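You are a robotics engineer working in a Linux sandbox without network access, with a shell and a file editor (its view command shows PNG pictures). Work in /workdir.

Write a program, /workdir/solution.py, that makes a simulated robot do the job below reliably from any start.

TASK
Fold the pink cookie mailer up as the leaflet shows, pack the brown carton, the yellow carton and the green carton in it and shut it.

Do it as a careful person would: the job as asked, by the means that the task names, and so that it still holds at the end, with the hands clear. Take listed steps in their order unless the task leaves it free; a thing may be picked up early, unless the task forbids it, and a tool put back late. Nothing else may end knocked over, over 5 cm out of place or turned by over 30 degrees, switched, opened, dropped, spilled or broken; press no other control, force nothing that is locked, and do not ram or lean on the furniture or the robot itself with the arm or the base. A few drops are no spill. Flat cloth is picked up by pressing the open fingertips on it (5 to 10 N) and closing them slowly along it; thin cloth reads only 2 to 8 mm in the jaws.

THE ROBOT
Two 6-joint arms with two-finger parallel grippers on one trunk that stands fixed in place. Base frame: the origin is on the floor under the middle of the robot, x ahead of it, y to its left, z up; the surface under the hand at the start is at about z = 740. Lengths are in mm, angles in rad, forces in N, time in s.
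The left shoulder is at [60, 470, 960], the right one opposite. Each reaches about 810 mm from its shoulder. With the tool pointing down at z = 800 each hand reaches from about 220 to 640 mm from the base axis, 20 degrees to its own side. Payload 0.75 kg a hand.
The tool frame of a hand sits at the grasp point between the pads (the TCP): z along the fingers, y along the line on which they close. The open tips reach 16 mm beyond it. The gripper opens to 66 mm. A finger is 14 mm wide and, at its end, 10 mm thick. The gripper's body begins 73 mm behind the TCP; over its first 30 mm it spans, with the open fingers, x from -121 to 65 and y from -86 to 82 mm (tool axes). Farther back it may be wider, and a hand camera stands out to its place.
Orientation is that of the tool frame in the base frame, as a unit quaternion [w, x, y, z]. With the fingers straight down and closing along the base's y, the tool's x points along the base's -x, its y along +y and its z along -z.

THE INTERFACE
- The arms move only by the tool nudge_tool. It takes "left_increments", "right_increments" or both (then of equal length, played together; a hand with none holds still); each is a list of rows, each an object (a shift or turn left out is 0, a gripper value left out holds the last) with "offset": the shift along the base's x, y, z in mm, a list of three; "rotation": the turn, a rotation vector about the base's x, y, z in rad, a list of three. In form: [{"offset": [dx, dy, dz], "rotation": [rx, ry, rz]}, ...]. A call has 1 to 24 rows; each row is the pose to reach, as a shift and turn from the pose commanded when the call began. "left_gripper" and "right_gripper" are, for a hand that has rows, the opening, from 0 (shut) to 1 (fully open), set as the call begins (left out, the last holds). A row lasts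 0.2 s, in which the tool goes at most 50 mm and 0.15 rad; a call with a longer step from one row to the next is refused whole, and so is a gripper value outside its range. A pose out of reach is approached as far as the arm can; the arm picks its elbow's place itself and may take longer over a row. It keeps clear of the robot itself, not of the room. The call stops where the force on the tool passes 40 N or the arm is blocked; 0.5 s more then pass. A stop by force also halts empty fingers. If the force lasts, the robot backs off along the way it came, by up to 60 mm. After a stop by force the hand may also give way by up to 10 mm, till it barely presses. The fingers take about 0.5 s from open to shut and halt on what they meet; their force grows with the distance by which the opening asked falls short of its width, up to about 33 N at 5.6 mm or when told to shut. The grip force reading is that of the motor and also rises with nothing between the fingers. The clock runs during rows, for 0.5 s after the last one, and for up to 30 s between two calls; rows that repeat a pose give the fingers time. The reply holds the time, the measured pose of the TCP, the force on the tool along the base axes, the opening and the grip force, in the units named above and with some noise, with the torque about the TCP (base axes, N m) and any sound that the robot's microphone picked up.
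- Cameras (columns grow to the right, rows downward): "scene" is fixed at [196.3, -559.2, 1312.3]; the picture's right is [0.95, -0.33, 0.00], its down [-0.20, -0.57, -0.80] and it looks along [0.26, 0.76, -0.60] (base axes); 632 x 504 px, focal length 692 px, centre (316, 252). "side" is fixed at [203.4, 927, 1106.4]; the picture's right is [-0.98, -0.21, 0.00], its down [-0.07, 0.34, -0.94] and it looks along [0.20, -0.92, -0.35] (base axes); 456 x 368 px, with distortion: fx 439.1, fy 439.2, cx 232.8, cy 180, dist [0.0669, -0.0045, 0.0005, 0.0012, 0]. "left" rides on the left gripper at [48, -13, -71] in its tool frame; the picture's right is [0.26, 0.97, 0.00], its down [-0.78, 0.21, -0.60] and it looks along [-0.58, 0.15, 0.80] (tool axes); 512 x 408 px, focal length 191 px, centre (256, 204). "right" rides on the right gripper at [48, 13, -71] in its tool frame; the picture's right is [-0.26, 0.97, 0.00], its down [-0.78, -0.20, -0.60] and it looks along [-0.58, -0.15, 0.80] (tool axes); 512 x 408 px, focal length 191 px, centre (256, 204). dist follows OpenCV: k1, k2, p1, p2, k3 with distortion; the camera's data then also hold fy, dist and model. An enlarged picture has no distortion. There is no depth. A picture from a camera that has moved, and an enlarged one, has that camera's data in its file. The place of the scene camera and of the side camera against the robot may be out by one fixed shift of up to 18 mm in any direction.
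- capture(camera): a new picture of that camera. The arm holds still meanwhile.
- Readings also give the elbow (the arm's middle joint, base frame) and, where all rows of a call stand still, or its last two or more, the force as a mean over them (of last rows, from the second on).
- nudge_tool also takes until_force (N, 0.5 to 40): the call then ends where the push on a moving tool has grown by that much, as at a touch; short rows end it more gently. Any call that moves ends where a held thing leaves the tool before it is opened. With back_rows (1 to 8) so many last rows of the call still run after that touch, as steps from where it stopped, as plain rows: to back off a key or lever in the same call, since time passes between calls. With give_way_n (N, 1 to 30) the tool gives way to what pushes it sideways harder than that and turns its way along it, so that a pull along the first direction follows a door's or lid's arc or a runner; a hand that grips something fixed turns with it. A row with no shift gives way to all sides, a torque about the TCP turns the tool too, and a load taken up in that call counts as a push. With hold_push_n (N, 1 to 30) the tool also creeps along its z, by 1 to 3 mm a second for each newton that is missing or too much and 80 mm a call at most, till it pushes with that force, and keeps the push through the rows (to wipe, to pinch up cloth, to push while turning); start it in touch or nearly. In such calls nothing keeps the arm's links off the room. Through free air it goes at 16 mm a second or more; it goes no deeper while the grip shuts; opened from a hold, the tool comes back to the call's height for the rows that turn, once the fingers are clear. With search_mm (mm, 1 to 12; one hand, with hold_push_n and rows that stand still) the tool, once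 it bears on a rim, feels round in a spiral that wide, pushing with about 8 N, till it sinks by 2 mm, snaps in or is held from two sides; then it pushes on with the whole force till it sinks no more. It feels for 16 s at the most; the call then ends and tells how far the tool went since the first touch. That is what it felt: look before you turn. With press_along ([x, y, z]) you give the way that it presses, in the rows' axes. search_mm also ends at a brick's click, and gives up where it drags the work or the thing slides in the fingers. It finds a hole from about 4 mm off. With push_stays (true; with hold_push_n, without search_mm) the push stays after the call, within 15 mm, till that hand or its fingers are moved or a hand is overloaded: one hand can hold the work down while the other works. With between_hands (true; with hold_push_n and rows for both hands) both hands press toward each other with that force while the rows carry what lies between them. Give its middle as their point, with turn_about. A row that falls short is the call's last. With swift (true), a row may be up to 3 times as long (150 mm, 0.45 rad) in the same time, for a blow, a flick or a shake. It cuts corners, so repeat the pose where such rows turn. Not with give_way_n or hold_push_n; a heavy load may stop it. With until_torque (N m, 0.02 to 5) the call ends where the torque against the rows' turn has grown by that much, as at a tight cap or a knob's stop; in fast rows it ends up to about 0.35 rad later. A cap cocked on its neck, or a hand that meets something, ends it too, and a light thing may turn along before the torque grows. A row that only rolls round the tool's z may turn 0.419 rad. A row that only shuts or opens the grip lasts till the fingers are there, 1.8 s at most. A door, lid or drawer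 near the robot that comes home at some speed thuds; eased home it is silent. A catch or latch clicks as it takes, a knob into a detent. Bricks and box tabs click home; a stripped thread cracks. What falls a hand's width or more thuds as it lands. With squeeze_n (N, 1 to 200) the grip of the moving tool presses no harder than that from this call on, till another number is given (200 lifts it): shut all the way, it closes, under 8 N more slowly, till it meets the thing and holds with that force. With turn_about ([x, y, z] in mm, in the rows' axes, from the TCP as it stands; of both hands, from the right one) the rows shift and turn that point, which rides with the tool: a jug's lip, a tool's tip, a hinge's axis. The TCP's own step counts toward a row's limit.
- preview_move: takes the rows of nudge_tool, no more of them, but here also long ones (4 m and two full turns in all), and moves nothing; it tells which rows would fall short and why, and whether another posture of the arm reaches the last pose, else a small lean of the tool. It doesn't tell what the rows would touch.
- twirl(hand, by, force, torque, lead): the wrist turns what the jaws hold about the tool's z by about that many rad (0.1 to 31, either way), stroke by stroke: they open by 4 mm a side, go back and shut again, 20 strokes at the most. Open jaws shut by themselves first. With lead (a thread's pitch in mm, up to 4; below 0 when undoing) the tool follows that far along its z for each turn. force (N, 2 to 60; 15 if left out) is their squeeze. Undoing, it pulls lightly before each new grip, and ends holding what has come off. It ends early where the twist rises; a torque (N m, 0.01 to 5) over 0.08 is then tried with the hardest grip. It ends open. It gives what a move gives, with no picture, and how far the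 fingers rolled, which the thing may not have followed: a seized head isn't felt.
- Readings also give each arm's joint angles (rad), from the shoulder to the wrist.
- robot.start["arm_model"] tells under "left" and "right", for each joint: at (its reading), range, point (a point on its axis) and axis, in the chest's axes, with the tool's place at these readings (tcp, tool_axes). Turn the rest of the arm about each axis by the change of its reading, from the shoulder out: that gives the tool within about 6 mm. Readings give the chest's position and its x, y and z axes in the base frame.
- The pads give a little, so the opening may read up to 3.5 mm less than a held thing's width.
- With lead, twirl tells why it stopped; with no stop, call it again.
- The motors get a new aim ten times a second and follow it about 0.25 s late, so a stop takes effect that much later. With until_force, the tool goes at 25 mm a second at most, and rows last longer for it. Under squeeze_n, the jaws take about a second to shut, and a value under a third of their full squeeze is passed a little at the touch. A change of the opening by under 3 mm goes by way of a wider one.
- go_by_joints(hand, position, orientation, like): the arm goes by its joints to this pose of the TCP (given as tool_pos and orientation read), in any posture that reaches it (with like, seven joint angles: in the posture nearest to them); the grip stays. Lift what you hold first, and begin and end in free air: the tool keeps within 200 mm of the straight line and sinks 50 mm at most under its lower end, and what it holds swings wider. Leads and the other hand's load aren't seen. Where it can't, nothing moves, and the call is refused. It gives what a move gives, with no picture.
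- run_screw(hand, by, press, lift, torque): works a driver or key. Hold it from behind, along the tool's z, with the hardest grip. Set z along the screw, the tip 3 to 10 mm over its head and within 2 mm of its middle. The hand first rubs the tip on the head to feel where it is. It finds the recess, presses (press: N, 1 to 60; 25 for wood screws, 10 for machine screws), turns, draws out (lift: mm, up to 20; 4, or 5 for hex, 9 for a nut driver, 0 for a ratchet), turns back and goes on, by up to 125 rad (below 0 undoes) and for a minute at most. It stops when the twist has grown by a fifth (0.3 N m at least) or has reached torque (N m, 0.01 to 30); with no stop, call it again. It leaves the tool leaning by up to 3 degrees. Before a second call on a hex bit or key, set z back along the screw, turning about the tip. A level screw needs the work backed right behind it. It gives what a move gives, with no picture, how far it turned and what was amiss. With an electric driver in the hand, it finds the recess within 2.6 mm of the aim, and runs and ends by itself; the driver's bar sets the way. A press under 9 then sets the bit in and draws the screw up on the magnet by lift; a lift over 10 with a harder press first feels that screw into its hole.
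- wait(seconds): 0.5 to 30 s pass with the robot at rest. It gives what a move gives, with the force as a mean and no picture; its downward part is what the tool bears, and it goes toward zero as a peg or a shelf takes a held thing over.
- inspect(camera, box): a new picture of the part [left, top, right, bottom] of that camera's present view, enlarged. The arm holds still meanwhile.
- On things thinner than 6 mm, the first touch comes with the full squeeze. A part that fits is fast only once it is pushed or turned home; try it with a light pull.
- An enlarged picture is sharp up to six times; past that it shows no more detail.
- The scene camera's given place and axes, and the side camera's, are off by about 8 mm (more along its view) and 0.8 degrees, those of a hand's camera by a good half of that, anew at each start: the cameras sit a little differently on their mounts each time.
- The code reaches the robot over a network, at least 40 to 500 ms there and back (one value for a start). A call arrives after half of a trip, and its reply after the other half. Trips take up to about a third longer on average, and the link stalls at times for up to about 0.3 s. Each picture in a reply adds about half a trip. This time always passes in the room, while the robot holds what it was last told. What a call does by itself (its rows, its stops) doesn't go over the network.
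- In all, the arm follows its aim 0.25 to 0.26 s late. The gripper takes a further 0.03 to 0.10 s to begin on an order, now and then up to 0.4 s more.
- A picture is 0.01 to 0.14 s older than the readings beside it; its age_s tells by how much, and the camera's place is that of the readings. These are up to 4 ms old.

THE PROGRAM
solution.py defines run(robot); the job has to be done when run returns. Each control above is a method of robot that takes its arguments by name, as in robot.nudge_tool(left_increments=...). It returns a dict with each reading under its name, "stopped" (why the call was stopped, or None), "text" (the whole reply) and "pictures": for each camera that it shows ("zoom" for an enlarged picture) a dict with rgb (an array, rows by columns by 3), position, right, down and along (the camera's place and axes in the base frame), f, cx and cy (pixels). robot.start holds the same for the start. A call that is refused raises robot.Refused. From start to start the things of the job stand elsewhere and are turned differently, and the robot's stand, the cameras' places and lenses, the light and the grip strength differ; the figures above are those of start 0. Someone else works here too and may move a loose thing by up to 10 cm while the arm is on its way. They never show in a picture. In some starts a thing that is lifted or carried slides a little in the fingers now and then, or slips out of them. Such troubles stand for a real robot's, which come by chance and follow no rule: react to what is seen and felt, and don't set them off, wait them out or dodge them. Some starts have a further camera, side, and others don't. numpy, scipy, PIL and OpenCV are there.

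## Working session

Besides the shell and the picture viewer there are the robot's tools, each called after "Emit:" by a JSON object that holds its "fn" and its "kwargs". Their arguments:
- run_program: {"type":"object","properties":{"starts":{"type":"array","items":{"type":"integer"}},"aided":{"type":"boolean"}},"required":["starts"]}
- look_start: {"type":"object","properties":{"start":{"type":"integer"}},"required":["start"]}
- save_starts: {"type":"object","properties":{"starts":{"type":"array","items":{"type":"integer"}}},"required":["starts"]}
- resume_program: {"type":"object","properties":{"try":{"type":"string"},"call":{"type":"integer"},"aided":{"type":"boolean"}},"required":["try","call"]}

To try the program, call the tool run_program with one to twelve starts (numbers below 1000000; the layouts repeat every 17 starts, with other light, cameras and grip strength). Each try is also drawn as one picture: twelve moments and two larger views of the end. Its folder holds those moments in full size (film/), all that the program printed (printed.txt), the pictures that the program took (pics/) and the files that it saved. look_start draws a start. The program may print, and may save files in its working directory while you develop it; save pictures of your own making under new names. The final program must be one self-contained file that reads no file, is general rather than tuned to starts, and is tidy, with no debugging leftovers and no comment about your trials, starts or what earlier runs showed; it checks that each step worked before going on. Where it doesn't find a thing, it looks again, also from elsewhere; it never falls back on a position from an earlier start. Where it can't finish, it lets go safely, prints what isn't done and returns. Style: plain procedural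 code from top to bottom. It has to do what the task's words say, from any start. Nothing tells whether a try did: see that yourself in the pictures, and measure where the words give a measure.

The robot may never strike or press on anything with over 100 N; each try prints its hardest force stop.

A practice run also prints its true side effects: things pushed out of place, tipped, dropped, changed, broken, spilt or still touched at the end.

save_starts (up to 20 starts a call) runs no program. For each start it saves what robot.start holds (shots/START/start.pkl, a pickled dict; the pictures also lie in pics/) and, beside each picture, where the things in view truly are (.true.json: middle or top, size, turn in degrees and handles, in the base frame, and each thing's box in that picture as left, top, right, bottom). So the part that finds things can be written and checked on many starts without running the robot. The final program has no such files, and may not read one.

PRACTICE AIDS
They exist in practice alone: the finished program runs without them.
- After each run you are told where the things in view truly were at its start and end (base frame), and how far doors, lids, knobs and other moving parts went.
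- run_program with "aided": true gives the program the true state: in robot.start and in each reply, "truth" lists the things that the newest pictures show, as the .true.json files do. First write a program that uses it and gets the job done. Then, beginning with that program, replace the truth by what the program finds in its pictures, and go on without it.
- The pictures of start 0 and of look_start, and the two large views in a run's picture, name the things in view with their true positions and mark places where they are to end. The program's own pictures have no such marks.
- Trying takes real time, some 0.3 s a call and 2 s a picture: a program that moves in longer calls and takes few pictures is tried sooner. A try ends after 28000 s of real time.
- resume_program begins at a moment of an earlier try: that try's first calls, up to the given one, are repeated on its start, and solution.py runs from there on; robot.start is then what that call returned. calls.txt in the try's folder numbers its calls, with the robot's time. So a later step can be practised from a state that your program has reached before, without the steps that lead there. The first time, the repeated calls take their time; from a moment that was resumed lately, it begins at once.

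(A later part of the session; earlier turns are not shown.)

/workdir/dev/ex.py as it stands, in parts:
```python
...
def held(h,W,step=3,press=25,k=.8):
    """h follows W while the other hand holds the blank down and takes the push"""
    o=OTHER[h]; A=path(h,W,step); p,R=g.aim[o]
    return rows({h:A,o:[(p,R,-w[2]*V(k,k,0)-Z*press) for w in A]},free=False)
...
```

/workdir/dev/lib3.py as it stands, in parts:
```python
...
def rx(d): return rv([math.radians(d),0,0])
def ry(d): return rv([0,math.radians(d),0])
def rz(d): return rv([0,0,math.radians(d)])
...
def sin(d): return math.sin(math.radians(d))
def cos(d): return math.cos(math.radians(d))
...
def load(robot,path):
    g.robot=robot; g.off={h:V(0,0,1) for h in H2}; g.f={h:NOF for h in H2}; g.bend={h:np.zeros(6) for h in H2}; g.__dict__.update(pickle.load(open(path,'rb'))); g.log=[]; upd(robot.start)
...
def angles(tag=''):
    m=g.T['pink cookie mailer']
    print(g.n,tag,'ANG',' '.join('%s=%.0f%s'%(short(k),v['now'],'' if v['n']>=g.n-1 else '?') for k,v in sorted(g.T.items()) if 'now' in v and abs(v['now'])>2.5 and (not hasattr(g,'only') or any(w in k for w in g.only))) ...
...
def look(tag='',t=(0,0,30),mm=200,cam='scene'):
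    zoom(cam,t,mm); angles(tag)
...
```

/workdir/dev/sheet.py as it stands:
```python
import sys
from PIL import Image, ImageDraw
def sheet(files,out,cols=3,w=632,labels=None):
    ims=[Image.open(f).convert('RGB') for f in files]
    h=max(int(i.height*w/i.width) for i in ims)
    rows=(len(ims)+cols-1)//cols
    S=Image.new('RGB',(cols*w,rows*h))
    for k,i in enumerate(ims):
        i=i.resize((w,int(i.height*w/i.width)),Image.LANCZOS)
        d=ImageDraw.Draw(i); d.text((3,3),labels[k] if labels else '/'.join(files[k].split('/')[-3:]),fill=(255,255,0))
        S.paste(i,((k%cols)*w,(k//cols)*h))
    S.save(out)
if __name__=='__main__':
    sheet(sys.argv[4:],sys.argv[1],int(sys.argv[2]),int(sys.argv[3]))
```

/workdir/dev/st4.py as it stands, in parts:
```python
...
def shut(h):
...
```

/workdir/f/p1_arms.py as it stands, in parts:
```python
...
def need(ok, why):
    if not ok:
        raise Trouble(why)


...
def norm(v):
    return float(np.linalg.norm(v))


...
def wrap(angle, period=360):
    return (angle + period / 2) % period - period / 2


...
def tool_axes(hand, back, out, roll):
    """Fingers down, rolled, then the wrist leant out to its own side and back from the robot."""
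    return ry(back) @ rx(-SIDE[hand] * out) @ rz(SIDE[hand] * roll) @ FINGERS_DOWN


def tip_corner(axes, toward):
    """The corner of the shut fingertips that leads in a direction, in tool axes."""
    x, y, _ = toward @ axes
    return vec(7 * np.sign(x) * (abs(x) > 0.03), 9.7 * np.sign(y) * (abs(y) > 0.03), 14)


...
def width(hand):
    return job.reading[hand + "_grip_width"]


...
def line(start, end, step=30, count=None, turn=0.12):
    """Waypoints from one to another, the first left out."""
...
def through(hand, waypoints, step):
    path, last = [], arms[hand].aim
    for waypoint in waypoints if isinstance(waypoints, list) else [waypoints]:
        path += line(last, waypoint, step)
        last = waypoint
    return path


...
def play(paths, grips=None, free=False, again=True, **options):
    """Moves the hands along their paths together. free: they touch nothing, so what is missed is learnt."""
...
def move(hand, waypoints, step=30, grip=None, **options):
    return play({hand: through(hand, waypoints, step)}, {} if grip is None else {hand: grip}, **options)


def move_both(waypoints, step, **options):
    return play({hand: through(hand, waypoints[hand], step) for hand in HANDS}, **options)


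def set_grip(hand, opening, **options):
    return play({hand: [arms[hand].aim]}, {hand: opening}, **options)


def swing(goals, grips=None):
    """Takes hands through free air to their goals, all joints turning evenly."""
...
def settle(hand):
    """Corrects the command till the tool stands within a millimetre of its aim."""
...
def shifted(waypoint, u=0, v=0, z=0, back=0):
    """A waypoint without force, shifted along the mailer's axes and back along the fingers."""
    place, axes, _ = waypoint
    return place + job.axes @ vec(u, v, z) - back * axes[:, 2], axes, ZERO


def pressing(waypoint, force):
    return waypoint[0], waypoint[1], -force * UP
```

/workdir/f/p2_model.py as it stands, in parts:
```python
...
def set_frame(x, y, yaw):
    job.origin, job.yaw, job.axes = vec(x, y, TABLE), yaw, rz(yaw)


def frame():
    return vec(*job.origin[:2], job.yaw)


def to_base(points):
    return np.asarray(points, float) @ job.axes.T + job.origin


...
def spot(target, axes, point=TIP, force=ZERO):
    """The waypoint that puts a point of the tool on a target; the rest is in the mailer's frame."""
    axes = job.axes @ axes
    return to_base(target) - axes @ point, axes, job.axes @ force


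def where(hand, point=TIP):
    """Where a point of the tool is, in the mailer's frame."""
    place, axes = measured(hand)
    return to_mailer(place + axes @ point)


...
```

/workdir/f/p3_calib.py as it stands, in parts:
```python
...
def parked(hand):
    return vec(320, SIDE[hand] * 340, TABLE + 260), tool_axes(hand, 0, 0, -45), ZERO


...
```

```bash
cd /workdir; cat > f/p5_fold.py <<'EOF'


# ---------------------------------------------------------------- holding and shifting the mailer

HOME = vec(375, 20, 0)
SCOOPING_PLACE = vec(311, 170, 23)
REARING_WAY = (vec(290, 100, 7), vec(286, 30, -14))
WAY_HOME = vec(340, 25, -7)


def distance_from(pose):
    """About how far the floor's corners lie from where a pose (x, y, yaw) would have them."""
    return norm(frame()[:2] - pose[:2]) + 2 * abs(wrap(job.yaw - pose[2]))


def holds_card(hand):
    return 1.2 < width(hand) < 4.5


def press_down(hand, u, v, axes, force):
    """Holds flat card down with the shut fingertips."""
    touch = spot((u, v, CARD + 0.6), axes, tip_corner(axes, -UP))
    swing({hand: shifted(touch, z=45)}, {hand: 0})
    confirm(hand)
    move(hand, shifted(touch, z=8), 7, free=True)
    move(hand, [touch, pressing(touch, force)], 3)


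def lift_off(hand, height=80):
    touch = shifted(arms[hand].aim)
    move(hand, [touch, shifted(touch, z=10)], 4)
    move(hand, shifted(touch, z=height), free=True)


def move_held(hand, waypoints, step, share=0.8):
    """One hand follows waypoints while the other holds the card down and takes up a share of its push."""
    path = through(hand, waypoints, step)
    place, axes, press = arms[OTHER[hand]].aim
    play({hand: path, OTHER[hand]: [(place, axes, press * UP - share * push * vec(1, 1, 0)) for _, _, push in path]})


def seat(hand):
    """Sets the floor on the table by the pinched front wall and notes where the wall is held."""
    move(hand, pressing(arms[hand].aim, 6))
    job.grasp = where(hand)[1:] - (0, CARD / 2)


def carry(hand, goal, grasp):
    """Shifts the mailer to a pose; grasp() gives the waypoint of the hand that holds it."""
    start, waypoints = frame(), []
    for k in (0.25, 0.5, 0.75, 1):
        set_frame(*(start + k * (goal - start)))
        waypoints.append(grasp())
    move(hand, waypoints, 12)


def unpinch(hand):
    move(hand, shifted(arms[hand].aim), grip=50)
    move(hand, shifted(arms[hand].aim, back=60), free=True)
    move(hand, shifted(arms[hand].aim, v=SIDE[hand] * 70, z=50), free=True)


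def pinch_front(hand, v=55, lean=20, height=28):
    """Takes hold of the upright front wall and brings the mailer home by it; returns the grasp."""
    axes = tool_axes(hand, 0, lean, 90)

    def astride():
        return spot((-53, SIDE[hand] * v, height), axes)

    def grasp():
        return spot((-51.4, job.grasp[0], job.grasp[1] + CARD / 2), axes)

    swing({hand: shifted(astride(), back=60)}, {hand: 50})
    confirm(hand)
    move(hand, astride(), 12, free=True)
    settle(hand)
    move(hand, pressing(astride(), 2), grip=0)
    need(holds_card(hand), "the front wall isn't in the fingers")
    seat(hand)
    carry(hand, HOME, grasp)
    look([OTHER[hand]])
    job.grasp[0] = where(hand)[1]
    return grasp


def slide_blank():
    """Both hands press on the flat blank and slide it to where its front edge can be scooped up."""
    start, press = frame(), 13
    shift = SCOOPING_PLACE - start
    shift[2] = wrap(shift[2])
    shift *= min(1, 65 / max(abs(shift[2]), 1))

    def on_way(point, k):
        x, y, yaw = start + k * shift
        return vec(x, y, TABLE) + rz(yaw) @ point

    def awkwardness(hand, point):
        x, y, _ = np.array([on_way(point, k) for k in (0, 0.5, 1)]).T
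        reach = np.hypot(x - 60, y - 470 * SIDE[hand])
        beyond = np.maximum(0, [280 - x, reach - 610, x - 450]).sum(1)
        return beyond @ (3, 2, 0.3) - 0.1 * abs(point[1])

    points, axes = {}, {hand: tool_axes(hand, 0, 18, 0) for hand in HANDS}
    for hand in HANDS:
        s = SIDE[hand] * np.sign(cos(start[2] + shift[2] / 2))
        choice = [vec(u, s * v, CARD + 0.6) for u, v in ((25, 180), (25, 125), (78, 112), (160, 105), (80, 60), (150, 60))]
        points[hand] = min(choice, key=lambda point: awkwardness(hand, point))

    def both(*stages):
        """Each stage: share of the way, height, press, and pull along the way."""
        waypoints = {hand: [] for hand in HANDS}
        for hand, point in points.items():
            way = on_way(point, 1) - on_way(point, 0)
            for k, height, down, pull in stages:
                place = on_way(point, k) + height * UP - axes[hand] @ tip_corner(axes[hand], -UP)
                waypoints[hand].append((place, axes[hand], pull * way / max(norm(way), 10) - down * UP))
        return waypoints

    swing({hand: path[0] for hand, path in both((0, 70, 0, 0)).items()}, {hand: 0 for hand in HANDS})
    confirm("left")
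    move_both(both((0, 8, 0, 0)), 12, free=True)
    move_both(both((0, 0, 0, 0), (0, 0, press, 0)), 3)
    move_both(both(*[(k, 0, press, 0.4 * press) for k in np.linspace(0, 1, 6)]), 9)
    move_both(both((1, 0, press, 0), (1, 0, 0, 0), (1, 10, 0, 0)), 5)
    set_frame(*(start + shift))
    move_both(both((1, 90, 0, 0)), 30, free=True)


# ---------------------------------------------------------------- front wall and back wall

def scoop_front():
    """One pad of the open right hand catches the front wall's edge and lifts it by friction."""
    hand, start = "right", job.angles["front"]
    axes = rz(8) @ tool_axes(hand, -4, 33, -90)
    corner = vec(tip_corner(axes, -UP)[0], -OPEN / 2 * np.sign(axes[0, 1]), 14)
    edge, under = -51.4 - 57.4 * cos(start), np.clip(57.4 * sin(start), 0, 14)
    height = max(57.4 * sin(start) - under, 0)

    def pad(u, z, push=0, lift=0):
        return spot((u, -55, z), axes, corner, vec(push, 0, lift))

    swing({hand: pad(-120, 70)}, {hand: OPEN})
    move(hand, pad(edge - 7, height + 7), 7, free=True)
    move(hand, pad(edge - 6, height + 3), 2, free=True)
    settle(hand)
    if start < 4:
        move(hand, [pad(edge - 6, 1), pad(edge - 6, 1, 0, -5)], 2)
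        move_held(hand, [pad(edge, 1, 3, -6), pad(edge + 1, 1, 8, -8), pad(edge + 1, 1, 8, -20)], 4)
    else:
        move_held(hand, [pad(edge - 3, height + 2), pad(edge + 1, height + 2, 7, -2)], 4)
    under = max(under - 2, 0)
    move_held(hand, [pad(-51.4 - 56.4 * cos(a), 57.4 * sin(a) - under, np.interp(a, (0, 30, 65), (9, 7, 4)),
                         np.interp(a, (0, 20, 65), (1, 2, -2))) for a in np.linspace(start, 65, 14)], 6)
    move_held(hand, [pad(-66, 46 - under / 2, 4, -3), pad(-55, 38, 6, -2), pad(-37, 35, 8, -3)], 6)
    move_held(hand, [pad(-60, 38), pad(-100, 38), pad(-108, 40), pad(-108, 100)], 12)
    expect({"front": 57})


def rearing(angle, pitch, push=0, turn=0):
    """The right hand on the front wall, with the floor reared up about the back crease."""
    floor, wall = ry(angle), ry(pitch)
    target = vec(51.4, 0, CARD / 2) + floor @ vec(-102.8, 0, 0) + wall @ vec(0, *job.grasp)
    return spot(target, wall @ tool_axes("right", 0, 22, -90), force=floor @ vec(push, 0, turn))


def raise_front_and_back():
    """Raises the front wall, then creases the back wall by rearing the floor up over it."""
    hand, other = "right", "left"
    flat = job.angles["back"] < 20
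    if flat:
        press_down(other, 33, 12, tool_axes(other, 20, 24, 90), 16)
    else:
        press_down(other, 0, 125, tool_axes(other, 0, 12, -160), 16)
    for _ in range(6):
        look([hand])
        if job.angles["front"] > 45:
            break
        scoop_front()
    need(job.angles["front"] > 45, "the front wall doesn't come up")

    job.grasp = vec(-62, 27)
    goal = rearing(0, 0)
    swing({hand: shifted(goal, u=-25, z=60)}, {hand: OPEN})
    move(hand, shifted(goal, u=-25, z=6), 12, free=True)
    move_held(hand, [shifted(goal, u=-15), shifted(goal, u=28)], 8)
    move(hand, pressing(goal, 2), 9, grip=0)
    need(holds_card(hand), "the front wall isn't in the fingers")
    lift_off(other)
    swing({other: parked(other)})
    seat(hand)

    move(hand, rearing(0, 14))
    for pose in REARING_WAY:
        carry(hand, pose, lambda: rearing(0, 14))
    expect({"front": 104})
    look([other])
    job.grasp[0] = where(hand)[1] if abs(where(hand)[1] - job.grasp[0]) > 3 else job.grasp[0]
    need(holds_card(hand), "the front wall has slipped from the fingers")

    def reared(angle, push, turn=0):
        return rearing(angle, np.interp(angle, (0, 90, 135), (14, 15, 38)), push, turn)

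    upright = [reared(a, np.interp(a, (0, 70, 90), (2, 3, 12)), min(3.5, a / 12)) for a in range(6, 91, 6)]
    if flat:
        press_down(other, 96, 72, tool_axes(other, 14, 25, 0), 18)
        move_held(hand, upright, 8, share=0)
        lift_off(other, 20)
        move(other, spot((130, 220, 120), tool_axes(other, 0, 15, 0)), free=True)
    else:
        move(hand, upright, 8)
    move(hand, [reared(a, np.interp(a, (90, 132), (12, 7)), 4.5) for a in range(96, 133, 6)], 8)
    move(hand, [reared(a, np.interp(a, (60, 90, 110, 132), (0, 6, 8, 7))) for a in np.linspace(132, 50, 12)], 12)
    carry(hand, WAY_HOME, lambda: rearing(45, 10))
    move(hand, [rearing(a, a / 5) for a in (35, 20, 10, 0)], 12)
    carry(hand, HOME, lambda: rearing(0, 0))
    unpinch(hand)
    expect({"front": 60, "back": 68})


def crease_front():
    """Bends the front wall far over, so that it springs back to upright."""
    hand, other, top = "right", "left", 158
    press_down(other, 0, 125, tool_axes(other, 0, 12, -160), 18)

    def pad(angle, radius, push):
        target = (-51.4 - radius * cos(angle) - 8 * sin(angle) ** 2, -30, 1.3 + radius * sin(angle) - 2 * cos(angle))
        axes = tool_axes(hand, np.interp(angle, (70, top), (0, -8)), 10, -165)
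        return spot(target, axes, force=max(push, 0) * vec(sin(angle), 0, cos(angle)))

    before = spot((-113, -30, 22), tool_axes(hand, 0, 10, -165))
    swing({hand: shifted(before, z=63)}, {hand: 0})
    move(hand, before, 12, free=True)
    move_held(hand, [pad(a, np.interp(a, (40, 70, 110, top), (45, 36, 42, 46)), (a - 60) / 13)
                     for a in np.linspace(35, top, 16)], 8)
    move_held(hand, [pad(a, 48, (a - 85) / 9.3) for a in np.linspace(top, 70, 6)], 12)
    move(hand, shifted(arms[hand].aim, z=60), free=True)
    lift_off(other, 70)
    expect({"front": 88})


# ---------------------------------------------------------------- ears and side walls

def fold_ear(hand, wall):
    """The shut fingers sweep an ear far in, so that it springs back to square."""
    s, k = SIDE[hand], 1 if wall == "back" else -1
    sweep = []
    for angle in np.linspace(-35, 145, 13):
        if wall == "back":
            tilt = job.angles["back"] + np.interp(angle, (0, 40, 90, 145), (0, 6, 0, -12))
            height = np.interp(angle, (0, 50), (30, 17))
            axes = tool_axes(hand, np.interp(angle, (0, 60), (10, -5)), 50, -70)
        else:
            tilt, height, axes = 88, 20, tool_axes(hand, 0, 20, -165)
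        up, inward, outward = vec(k * cos(tilt), 0, sin(tilt)), vec(-k * sin(tilt), 0, cos(tilt)), vec(0, s, 0)
        along = outward * cos(angle) + inward * sin(angle)
        onward = inward * cos(angle) - outward * sin(angle)
        target = vec(k * 51.4, s * 90, 1.3) + up * height + along * np.interp(angle, (25, 60), (35, 31)) - 11 * onward
        sweep.append(spot(target, axes, force=onward * np.clip(angle / 50, 0, 3)))
    swing({hand: shifted(sweep[0], v=s * 60, z=70)}, {hand: 0})
    move(hand, [shifted(sweep[0], v=s * 25, z=20), sweep[0]], 15, free=True)
    move(hand, sweep, 9)
    back = [shifted(waypoint) for waypoint in sweep[-2:5:-2]]
    move(hand, back + [shifted(sweep[6], v=s * 45, z=25), shifted(sweep[6], v=s * 70, z=70)], 14)
    expect({f"{hand} {wall} ear": 80})


def ear_is_in(hand, wall):
    return job.angles[f"{hand} {wall} ear"] > 60


def fold_ears(hand):
    pinch_front(OTHER[hand])
    for wall in ("back", "front"):
        if not ear_is_in(hand, wall):
            fold_ear(hand, wall)
    unpinch(OTHER[hand])


def at_side(hand, v, z, lean=0, back=-12, u=0, press=0):
    """The fingers beside or astride a side wall, v from the middle."""
    axes = tool_axes(hand, back, lean, 2 * lean - 180)
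    return spot((u, SIDE[hand] * v, z), axes, force=-press * UP)


def tipped(waypoint, angle, v):
    """A waypoint turned about a line on the table that runs along u."""
    turn, pivot = job.axes @ rx(angle) @ job.axes.T, to_base((0, v, 0))
    return pivot + turn @ (waypoint[0] - pivot), turn @ waypoint[1], ZERO


def roll_side(hand, grasp, first):
    """Gets under the side panel while the other hand tips the mailer, raises it and rolls it over."""
    s, other = SIDE[hand], OTHER[hand]
    pivot, tip, back = (213, 10, 0) if first else (93, 15, -12)

    def finger(v, z, lean=0):
        pitch = back * (1 - lean / 45)
        return at_side(hand, v, z, lean, pitch, 2 + pitch * 0.7 * min(z, 60) / 60)

    def raising(angle, radius, lean):
        return finger(93 + radius * cos(angle), 1 + radius * sin(angle), lean)

    tipping = [tipped(grasp(), s * angle, -s * pivot) for angle in np.linspace(0, tip, 9)]
    swing({hand: finger(265, 90, 45)}, {hand: 0})
    move(other, tipping[::4], 10)
    move(hand, [finger(240, 40, 45), finger(192, 30, 45)], 15, free=True)
    play({hand: line(arms[hand].aim, raising(22, 90, 45), count=8), other: tipping[-2::-1]})
    move(hand, [raising(40, 88, 45), raising(55, 88, 45), raising(70, 88, 30), raising(85, 88, 12),
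                raising(95, 86, 0)], 8)
    move(hand, line(finger(86, 87), finger(112, 87), count=3), 50, grip=52)
    move(hand, [finger(95, 86), finger(82, 76), finger(74, 60), finger(74, 18)], 8)
    expect({f"{hand} outer": 90, f"{hand} top": 97, f"{hand} inner": 45,
            f"{hand} front ear": 90, f"{hand} back ear": 90})


def at_corner(hand, wall, press=0):
    """The fingers astride the back wall's ear and the back wall, at the side that is still open."""
    tilt = ry(90 - wall)
    return spot(vec(51.4, 0, CARD / 2) + tilt @ vec(-23, SIDE[hand] * 80, 22), tilt @ tool_axes(hand, 0, 55, -90),
                force=-press * UP)


def right_back_wall(hand):
    """Pulls the back wall upright by its free ear, which takes the other ear out of the inner wall's way."""
    wall = job.angles["back"]
    corner = at_corner(hand, wall)
    swing({hand: shifted(corner, back=70)}, {hand: OPEN})
    move(hand, shifted(corner, back=25), 15, free=True)
    settle(hand)
    move(hand, corner, 8, free=True)
    set_grip(hand, 0, squeeze_n=20)
    move(hand, [at_corner(hand, angle, 2) for angle in np.linspace(wall, 92, 6)], 6)
    move(hand, at_corner(hand, 93, 6), 4)


def click_side(hand):
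    """Squeezes the inner wall against the outer one and presses its tab down into the slot."""
    for opening, v, z in ((36, 80, 20), (22, 85, 23), (0, 89, 26)):
        move(hand, at_side(hand, v, z), 3, grip=opening)
    squeezed = width(hand)
    move(hand, at_side(hand, 89, 26, press=17), 3)
    for squeeze in (15, 12, 9):
        if "click" in set_grip(hand, 0, squeeze_n=squeeze)["text"]:
            break
    move(hand, at_side(hand, 89, 24), grip=40, squeeze_n=200)
    move(hand, at_side(hand, 89, 100, u=-10), free=True)
    return 5 < squeezed < 11


def press_side(hand):
    """Presses on the wall's top, which drives the tab all the way home."""
    top = at_side(hand, 88, 62, u=-3)
    move(hand, shifted(top, z=18), grip=0, free=True)
    move(hand, [shifted(top, z=4), top, pressing(top, 12)], 4)
    move(hand, pressing(top, 22), 4)
    move(hand, [shifted(top, z=1), shifted(top, z=40)], 10)
    move(hand, shifted(top, v=SIDE[hand] * 90, z=80), free=True)


def side_is_shut(hand):
    return job.angles[hand + " outer"] > 80 and job.angles[hand + " top"] + job.angles[hand + " inner"] > 160


def shut_side(hand):
    other = OTHER[hand]
    first = not side_is_shut(other)
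    grasp = pinch_front(other) if first else pinch_front(other, 40, 27, 35)
    roll_side(hand, grasp, first)
    if first:
        move(hand, at_side(hand, 78, 18), 4, grip=40)
        unpinch(other)
        look([other])
        right_back_wall(other)
    squeezed = click_side(hand)
    if first:
        move(other, at_corner(other, 88), grip=OPEN, squeeze_n=200)
        move(other, shifted(at_corner(other, 86), back=70), 12, free=True)
    expect({f"{hand} top": 92, f"{hand} inner": 87, "back": 86, "front": 90})
    if squeezed:
        press_side(hand)
    if not first:
        unpinch(other)
EOF
cat > f/p7_shut.py <<'EOF'


# ---------------------------------------------------------------- tuck flap, wings and lid

def hold_side(hand):
    """Grips a finished side wall and brings the mailer home by it."""
    def grasp():
        return spot((-24, SIDE[hand] * 89.7, 38), tool_axes(hand, -8, 0, -180))

    swing({hand: shifted(grasp(), u=-10, v=SIDE[hand] * 70, z=20, back=70)}, {hand: 36})
    move(hand, shifted(grasp(), back=70), free=True)
    confirm(hand)
    move(hand, shifted(grasp(), back=30), 15, free=True)
    settle(hand)
    move(hand, grasp(), 8, free=True)
    move(hand, pressing(grasp(), 8), grip=0)
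    need(5 < width(hand) < 12, "the side wall isn't in the fingers")
    if distance_from(HOME) > 15:
        carry(hand, HOME, grasp)
        move(hand, pressing(grasp(), 8))
    look([OTHER[hand]])


def free_side(hand):
    move(hand, shifted(arms[hand].aim), grip=34)
    move(hand, shifted(arms[hand].aim, back=80), 15, free=True)
    move(hand, shifted(arms[hand].aim, v=SIDE[hand] * 70, z=40), free=True)


def lid_frame(back, lid):
    """The middle of the lid's crease, and axes with x out of the lid's outer face and z along the lid."""
    return vec(51.4 + 58 * cos(back), 0, CARD / 2 + 58 * sin(back)), ry(90 - back - lid)


def fold_tuck(hand):
    """Pinches the tuck flap from the side and bends it so that it rests at a good half of square."""
    back, lid, start, top = job.angles["back"], job.angles["lid"], job.angles["tuck"], 100

    def pinch(angle):
        crease, axes = lid_frame(back - (angle - start) / 25, lid - (angle - start) / 12)
        flap = axes @ ry(-angle)
        target = crease + axes @ vec(0, 0, 99.4) + flap @ vec(0, SIDE[hand] * 56, 31)
        return spot(target, flap @ tool_axes(hand, 0, 80, 90))

    swing({hand: shifted(pinch(start), v=SIDE[hand] * 70)}, {hand: 50})
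    move(hand, pinch(start), 12, free=True)
    settle(hand)
    set_grip(hand, 0)
    need(holds_card(hand), "the tuck flap isn't in the fingers")
    move(hand, [pinch(angle) for angle in np.linspace(start, top, 9)], 10)
    move(hand, [pinch(angle) for angle in np.linspace(top, 0.56 * top, 5)], 12)
    set_grip(hand, 30)
    move(hand, shifted(arms[hand].aim, v=SIDE[hand] * 70), 14, free=True)
    expect({"tuck": 54})


def fold_wing(hand):
    """Sweeps a wing round with one finger and pinches it nearly flat against the lid."""
    crease, lid = lid_frame(job.angles["back"], job.angles["lid"])
    axes, gap = lid @ tool_axes(hand, 0, 62, 90), 9

    def pad(ahead, v, opening=OPEN):
        point = vec(0, -np.sign(axes[0, 1]) * opening / 2, 14)
        return spot(crease + lid @ vec(-ahead, SIDE[hand] * v, 42), axes, point)

    pinched = pad(gap, 54, gap + 1.5)
    swing({hand: pad(-24, 165)}, {hand: OPEN})
    move(hand, pad(-22, 114), 15, free=True)
    move(hand, [pad(10, 112), pad(25, 103), pad(33, 90), pad(32, 74), pad(23, 56)], 7)
    move(hand, line(pad(23, 56), pinched, count=3), 50, grip=gap + 1.5)
    move(hand, line(pinched, pad(33, 60), count=3), 50, grip=OPEN)
    move(hand, [pad(33, 90), pad(30, 170)], 12)
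    expect({hand + " wing": 94})


def tuck_is_folded():
    return job.angles["tuck"] > 42


def wing_is_folded(hand):
    return job.angles[hand + " wing"] > 86


def fold_flaps(hand):
    hold_side(OTHER[hand])
    if not tuck_is_folded():
        fold_tuck(hand)
        look([hand])
    if not wing_is_folded(hand):
        fold_wing(hand)
    free_side(OTHER[hand])


def lid_slope():
    """The lid's angle over the open top: 0 when shut."""
    return 180 - job.angles["back"] - job.angles["lid"]


def on_lid(slope, back, along):
    """A point of the lid's middle line, and the lid's outward normal."""
    crease = vec(51.4 + 58 * cos(back), 0, 59.3)
    return crease + along * vec(-cos(slope), 0, sin(slope)), vec(sin(slope), 0, cos(slope))


def before_front(hand, gap=0):
    return spot((-63 - gap, SIDE[hand] * 12, 34), rz(SIDE[hand] * 18) @ tool_axes(hand, 0, 62, -90))


def lower_lid():
    """Creases the lid till it stands half open by itself; the left hand keeps the box from sliding."""
    hand, other, low = "right", "left", 33
    start, back = lid_slope(), job.angles["back"]
    axes = rz(22) @ tool_axes(hand, 0, 54, -90)

    def finger(slope, gap=0):
        point, normal = on_lid(slope, np.interp(slope, (60, max(start, 61)), (90, back)), 78)
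        push = 0 if gap else np.interp(slope, (30, 95), (2, 0))
        return spot(point + normal * (CARD / 2 + gap), axes, tip_corner(axes, vec(-1, 0, -1)), -normal * push)

    swing({other: shifted(before_front(other, 8), v=110, z=70), hand: shifted(finger(start, 14), v=-120, z=40)},
          {hand: 0, other: 0})
    move(other, before_front(other, 8), free=True)
    confirm(hand)
    move(other, before_front(other), 8, free=True)
    move(hand, finger(start, 14), 25, free=True)
    move(hand, [finger(slope) for slope in np.linspace(start, low, 9)], 7)
    move(hand, [finger(45), finger(60), finger(80, 14), shifted(finger(80, 14), v=-120, z=40)], 14)
    move(other, [before_front(other, 8), shifted(before_front(other, 8), v=110, z=70)], free=True)
    expect({"lid": 26, "back": 87})


def tuck_is_in():
    return lid_slope() < 35 and job.angles["tuck"] > 75


def lead_tuck_in():
    """One finger on the tuck flap bends it and draws the lid down till the flap is behind the front wall."""
    hand, other, lever = "left", "right", 33
    start, bend, back = lid_slope(), job.angles["tuck"], job.angles["back"]
    axes, rear_axes = rz(22) @ tool_axes(hand, 0, 63, -90), rz(26) @ tool_axes(other, 0, 53, -90)
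    rear_corner = tip_corner(rear_axes, vec(-1, 0, -1))

    def finger(slope, tuck, gap=0):
        crease, _ = on_lid(slope, np.interp(tuck, (bend, bend + 35), (back, 88)), 99.4)
        along, normal = vec(-cos(tuck - slope), 0, -sin(tuck - slope)), vec(-sin(tuck - slope), 0, cos(tuck - slope))
        push = np.clip(tuck - bend, 0, 0.42 * tuck) * 4.4 / lever
        return spot(crease + along * lever + normal * (CARD / 2 + gap), axes, tip_corner(axes, vec(1, 0, -1)),
                    -normal * push)

    def behind(gap):
        return spot((54.5 + gap, -18, 22), rear_axes, rear_corner)

    swing({other: shifted(behind(25), v=-90, z=100), hand: shifted(finger(start, bend, 18), v=90, z=40)},
          {hand: 0, other: 0})
    move_both({other: [shifted(behind(25), z=60), behind(25)], hand: finger(start, bend, 18)}, 25, free=True)
    confirm(hand)
    move(other, behind(0), 8, free=True)
    stop = behind(0)
    settle(hand)
    move(hand, finger(start, bend), 6)
    for slope, tuck in (((start + 41) / 2, bend + 2), (41, bend + 5), (39, max(72, bend + 8)), (38, 88), (37, 101),
                        (29, 101), (22, 100)):
        brace = job.axes @ vec(-max(0, tuck - 60) / 8, 0, 0)
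        play({hand: line(arms[hand].aim, finger(slope, tuck), 6), other: [(*stop[:2], brace)]})
        given = where(other, rear_corner)[0] - 54.5
        if tuck > 70 and given > 0:
            set_frame(*to_base((given, 0, 0))[:2], job.yaw)
    last = arms[hand].aim
    play({hand: line(last, shifted(last, u=-17), count=6), other: line(arms[other].aim, stop, count=6)})
    move(hand, shifted(last, u=-28, z=15), 6)
    move_both({other: [behind(12), shifted(behind(12), v=-120, z=70)], hand: shifted(last, u=-28, v=60, z=90)}, 25)
    expect({"lid": 70, "tuck": 90, "back": 88})


def lid_is_shut():
    return lid_slope() < 6 and job.angles["tuck"] > 75


def press_lid():
    hand = "left"
    axes = rz(22) @ tool_axes(hand, 0, 63, -90)

    def finger(z, press=0):
        return spot((-24, 0, z), axes, tip_corner(axes, vec(1, 0, -1)), -press * UP)

    above = 75 + 76 * math.tan(math.radians(np.clip(lid_slope(), 0, 40)))
    swing({hand: shifted(finger(above + 30), v=60)}, {hand: 0})
    move(hand, finger(above), free=True)
    confirm(hand)
    move(hand, [finger(75, 3), finger(60, 4)], 5)
    move(hand, finger(58, 9), 5)
    move(hand, [finger(68), finger(100)], 5)
    move(hand, shifted(finger(140), v=90), free=True)
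    expect({"lid": 91, "tuck": 88, "back": 89})
EOF
python3 - <<'EOF'
import json,glob
for s in range(17):
    T={}
    for f in glob.glob(f'/workdir/shots/{s}/pics/*.true.json'):
        for t in json.load(open(f))['things']: T[t['name']]=t
    print(s,[(k.replace(' carton',''),[int(x) for x in v['centre'][:2]],int(v['yaw']+90)) for k,v in T.items() if 'carton' in k],[(k,[int(x) for x in v['centre']],[int(x) for x in v['size']],v['yaw']) for k,v in T.items() if 'rest' in k or 'leaf' in k or 'rack' in k or 'towel' in k])
    if s==0: print([k for k in T if 'mailer' not in k])
EOF
```

```text
0 [('brown', [331, -70], 238), ('yellow', [350, -159], 162), ('green', [485, -68], 22)] []
['brown carton', 'yellow carton', 'green carton']
1 [('brown', [279, -114], 57), ('yellow', [332, -209], 191), ('green', [393, -110], -10)] []
2 [('brown', [571, -67], 21), ('yellow', [465, -67], 20), ('green', [393, -176], 14)] []
3 [('brown', [339, -88], 203), ('yellow', [408, -190], 34), ('green', [527, 6], -8)] []
4 [('brown', [392, -70], -22), ('yellow', [255, -121], 184), ('green', [455, -194], 108)] [('wooden disc rest', [368, -336, 749], [60, 230, 18], -90.0)]
5 [('brown', [431, -146], 0), ('yellow', [532, -99], -64), ('green', [478, -259], 82)] []
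6 [('brown', [436, -183], 198), ('yellow', [506, -85], 195), ('green', [548, -205], -19)] []
7 [('brown', [500, -305], 78), ('yellow', [470, -45], 17), ('green', [506, -183], -20)] []
8 [('brown', [342, -130], 169), ('yellow', [573, -59], 53), ('green', [549, -219], 70)] []
9 [('brown', [323, -202], 85), ('yellow', [525, -94], 179), ('green', [419, -224], -87)] []
10 [('brown', [432, -102], -30), ('yellow', [346, -223], -44), ('green', [592, -113], -72)] []
11 [('brown', [344, -197], 264), ('yellow', [542, -311], 15), ('green', [402, -107], 186)] []
12 [('brown', [499, -126], -90), ('yellow', [381, -163], 129), ('green', [273, -218], 114)] [('wooden disc rest', [368, -436, 749], [60, 230, 18], -90.0)]
13 [('brown', [333, -163], 7), ('yellow', [443, -192], 110), ('green', [592, -176], 104)] []
14 [('brown', [431, -188], -43), ('yellow', [548, -126], 54), ('green', [317, -140], 161)] []
15 [('brown', [436, -82], 179), ('yellow', [402, -206], 151), ('green', [568, -25], 64)] [('wooden disc rest', [368, -336, 749], [60, 230, 18], -90.0)]
16 [('brown', [506, -246], 244), ('yellow', [422, -128], 167), ('green', [465, 33], -22)] []
```

```bash
cd /workdir; python3 dev/sheet.py v/a.png 4 480 $(for s in 0 1 2 4 5 7 8 10 11 13 15 16; do echo shots/$s/pics/000_scene.png; done); ls shots/*/pics/ | grep -c side.png
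```

```text
17
```

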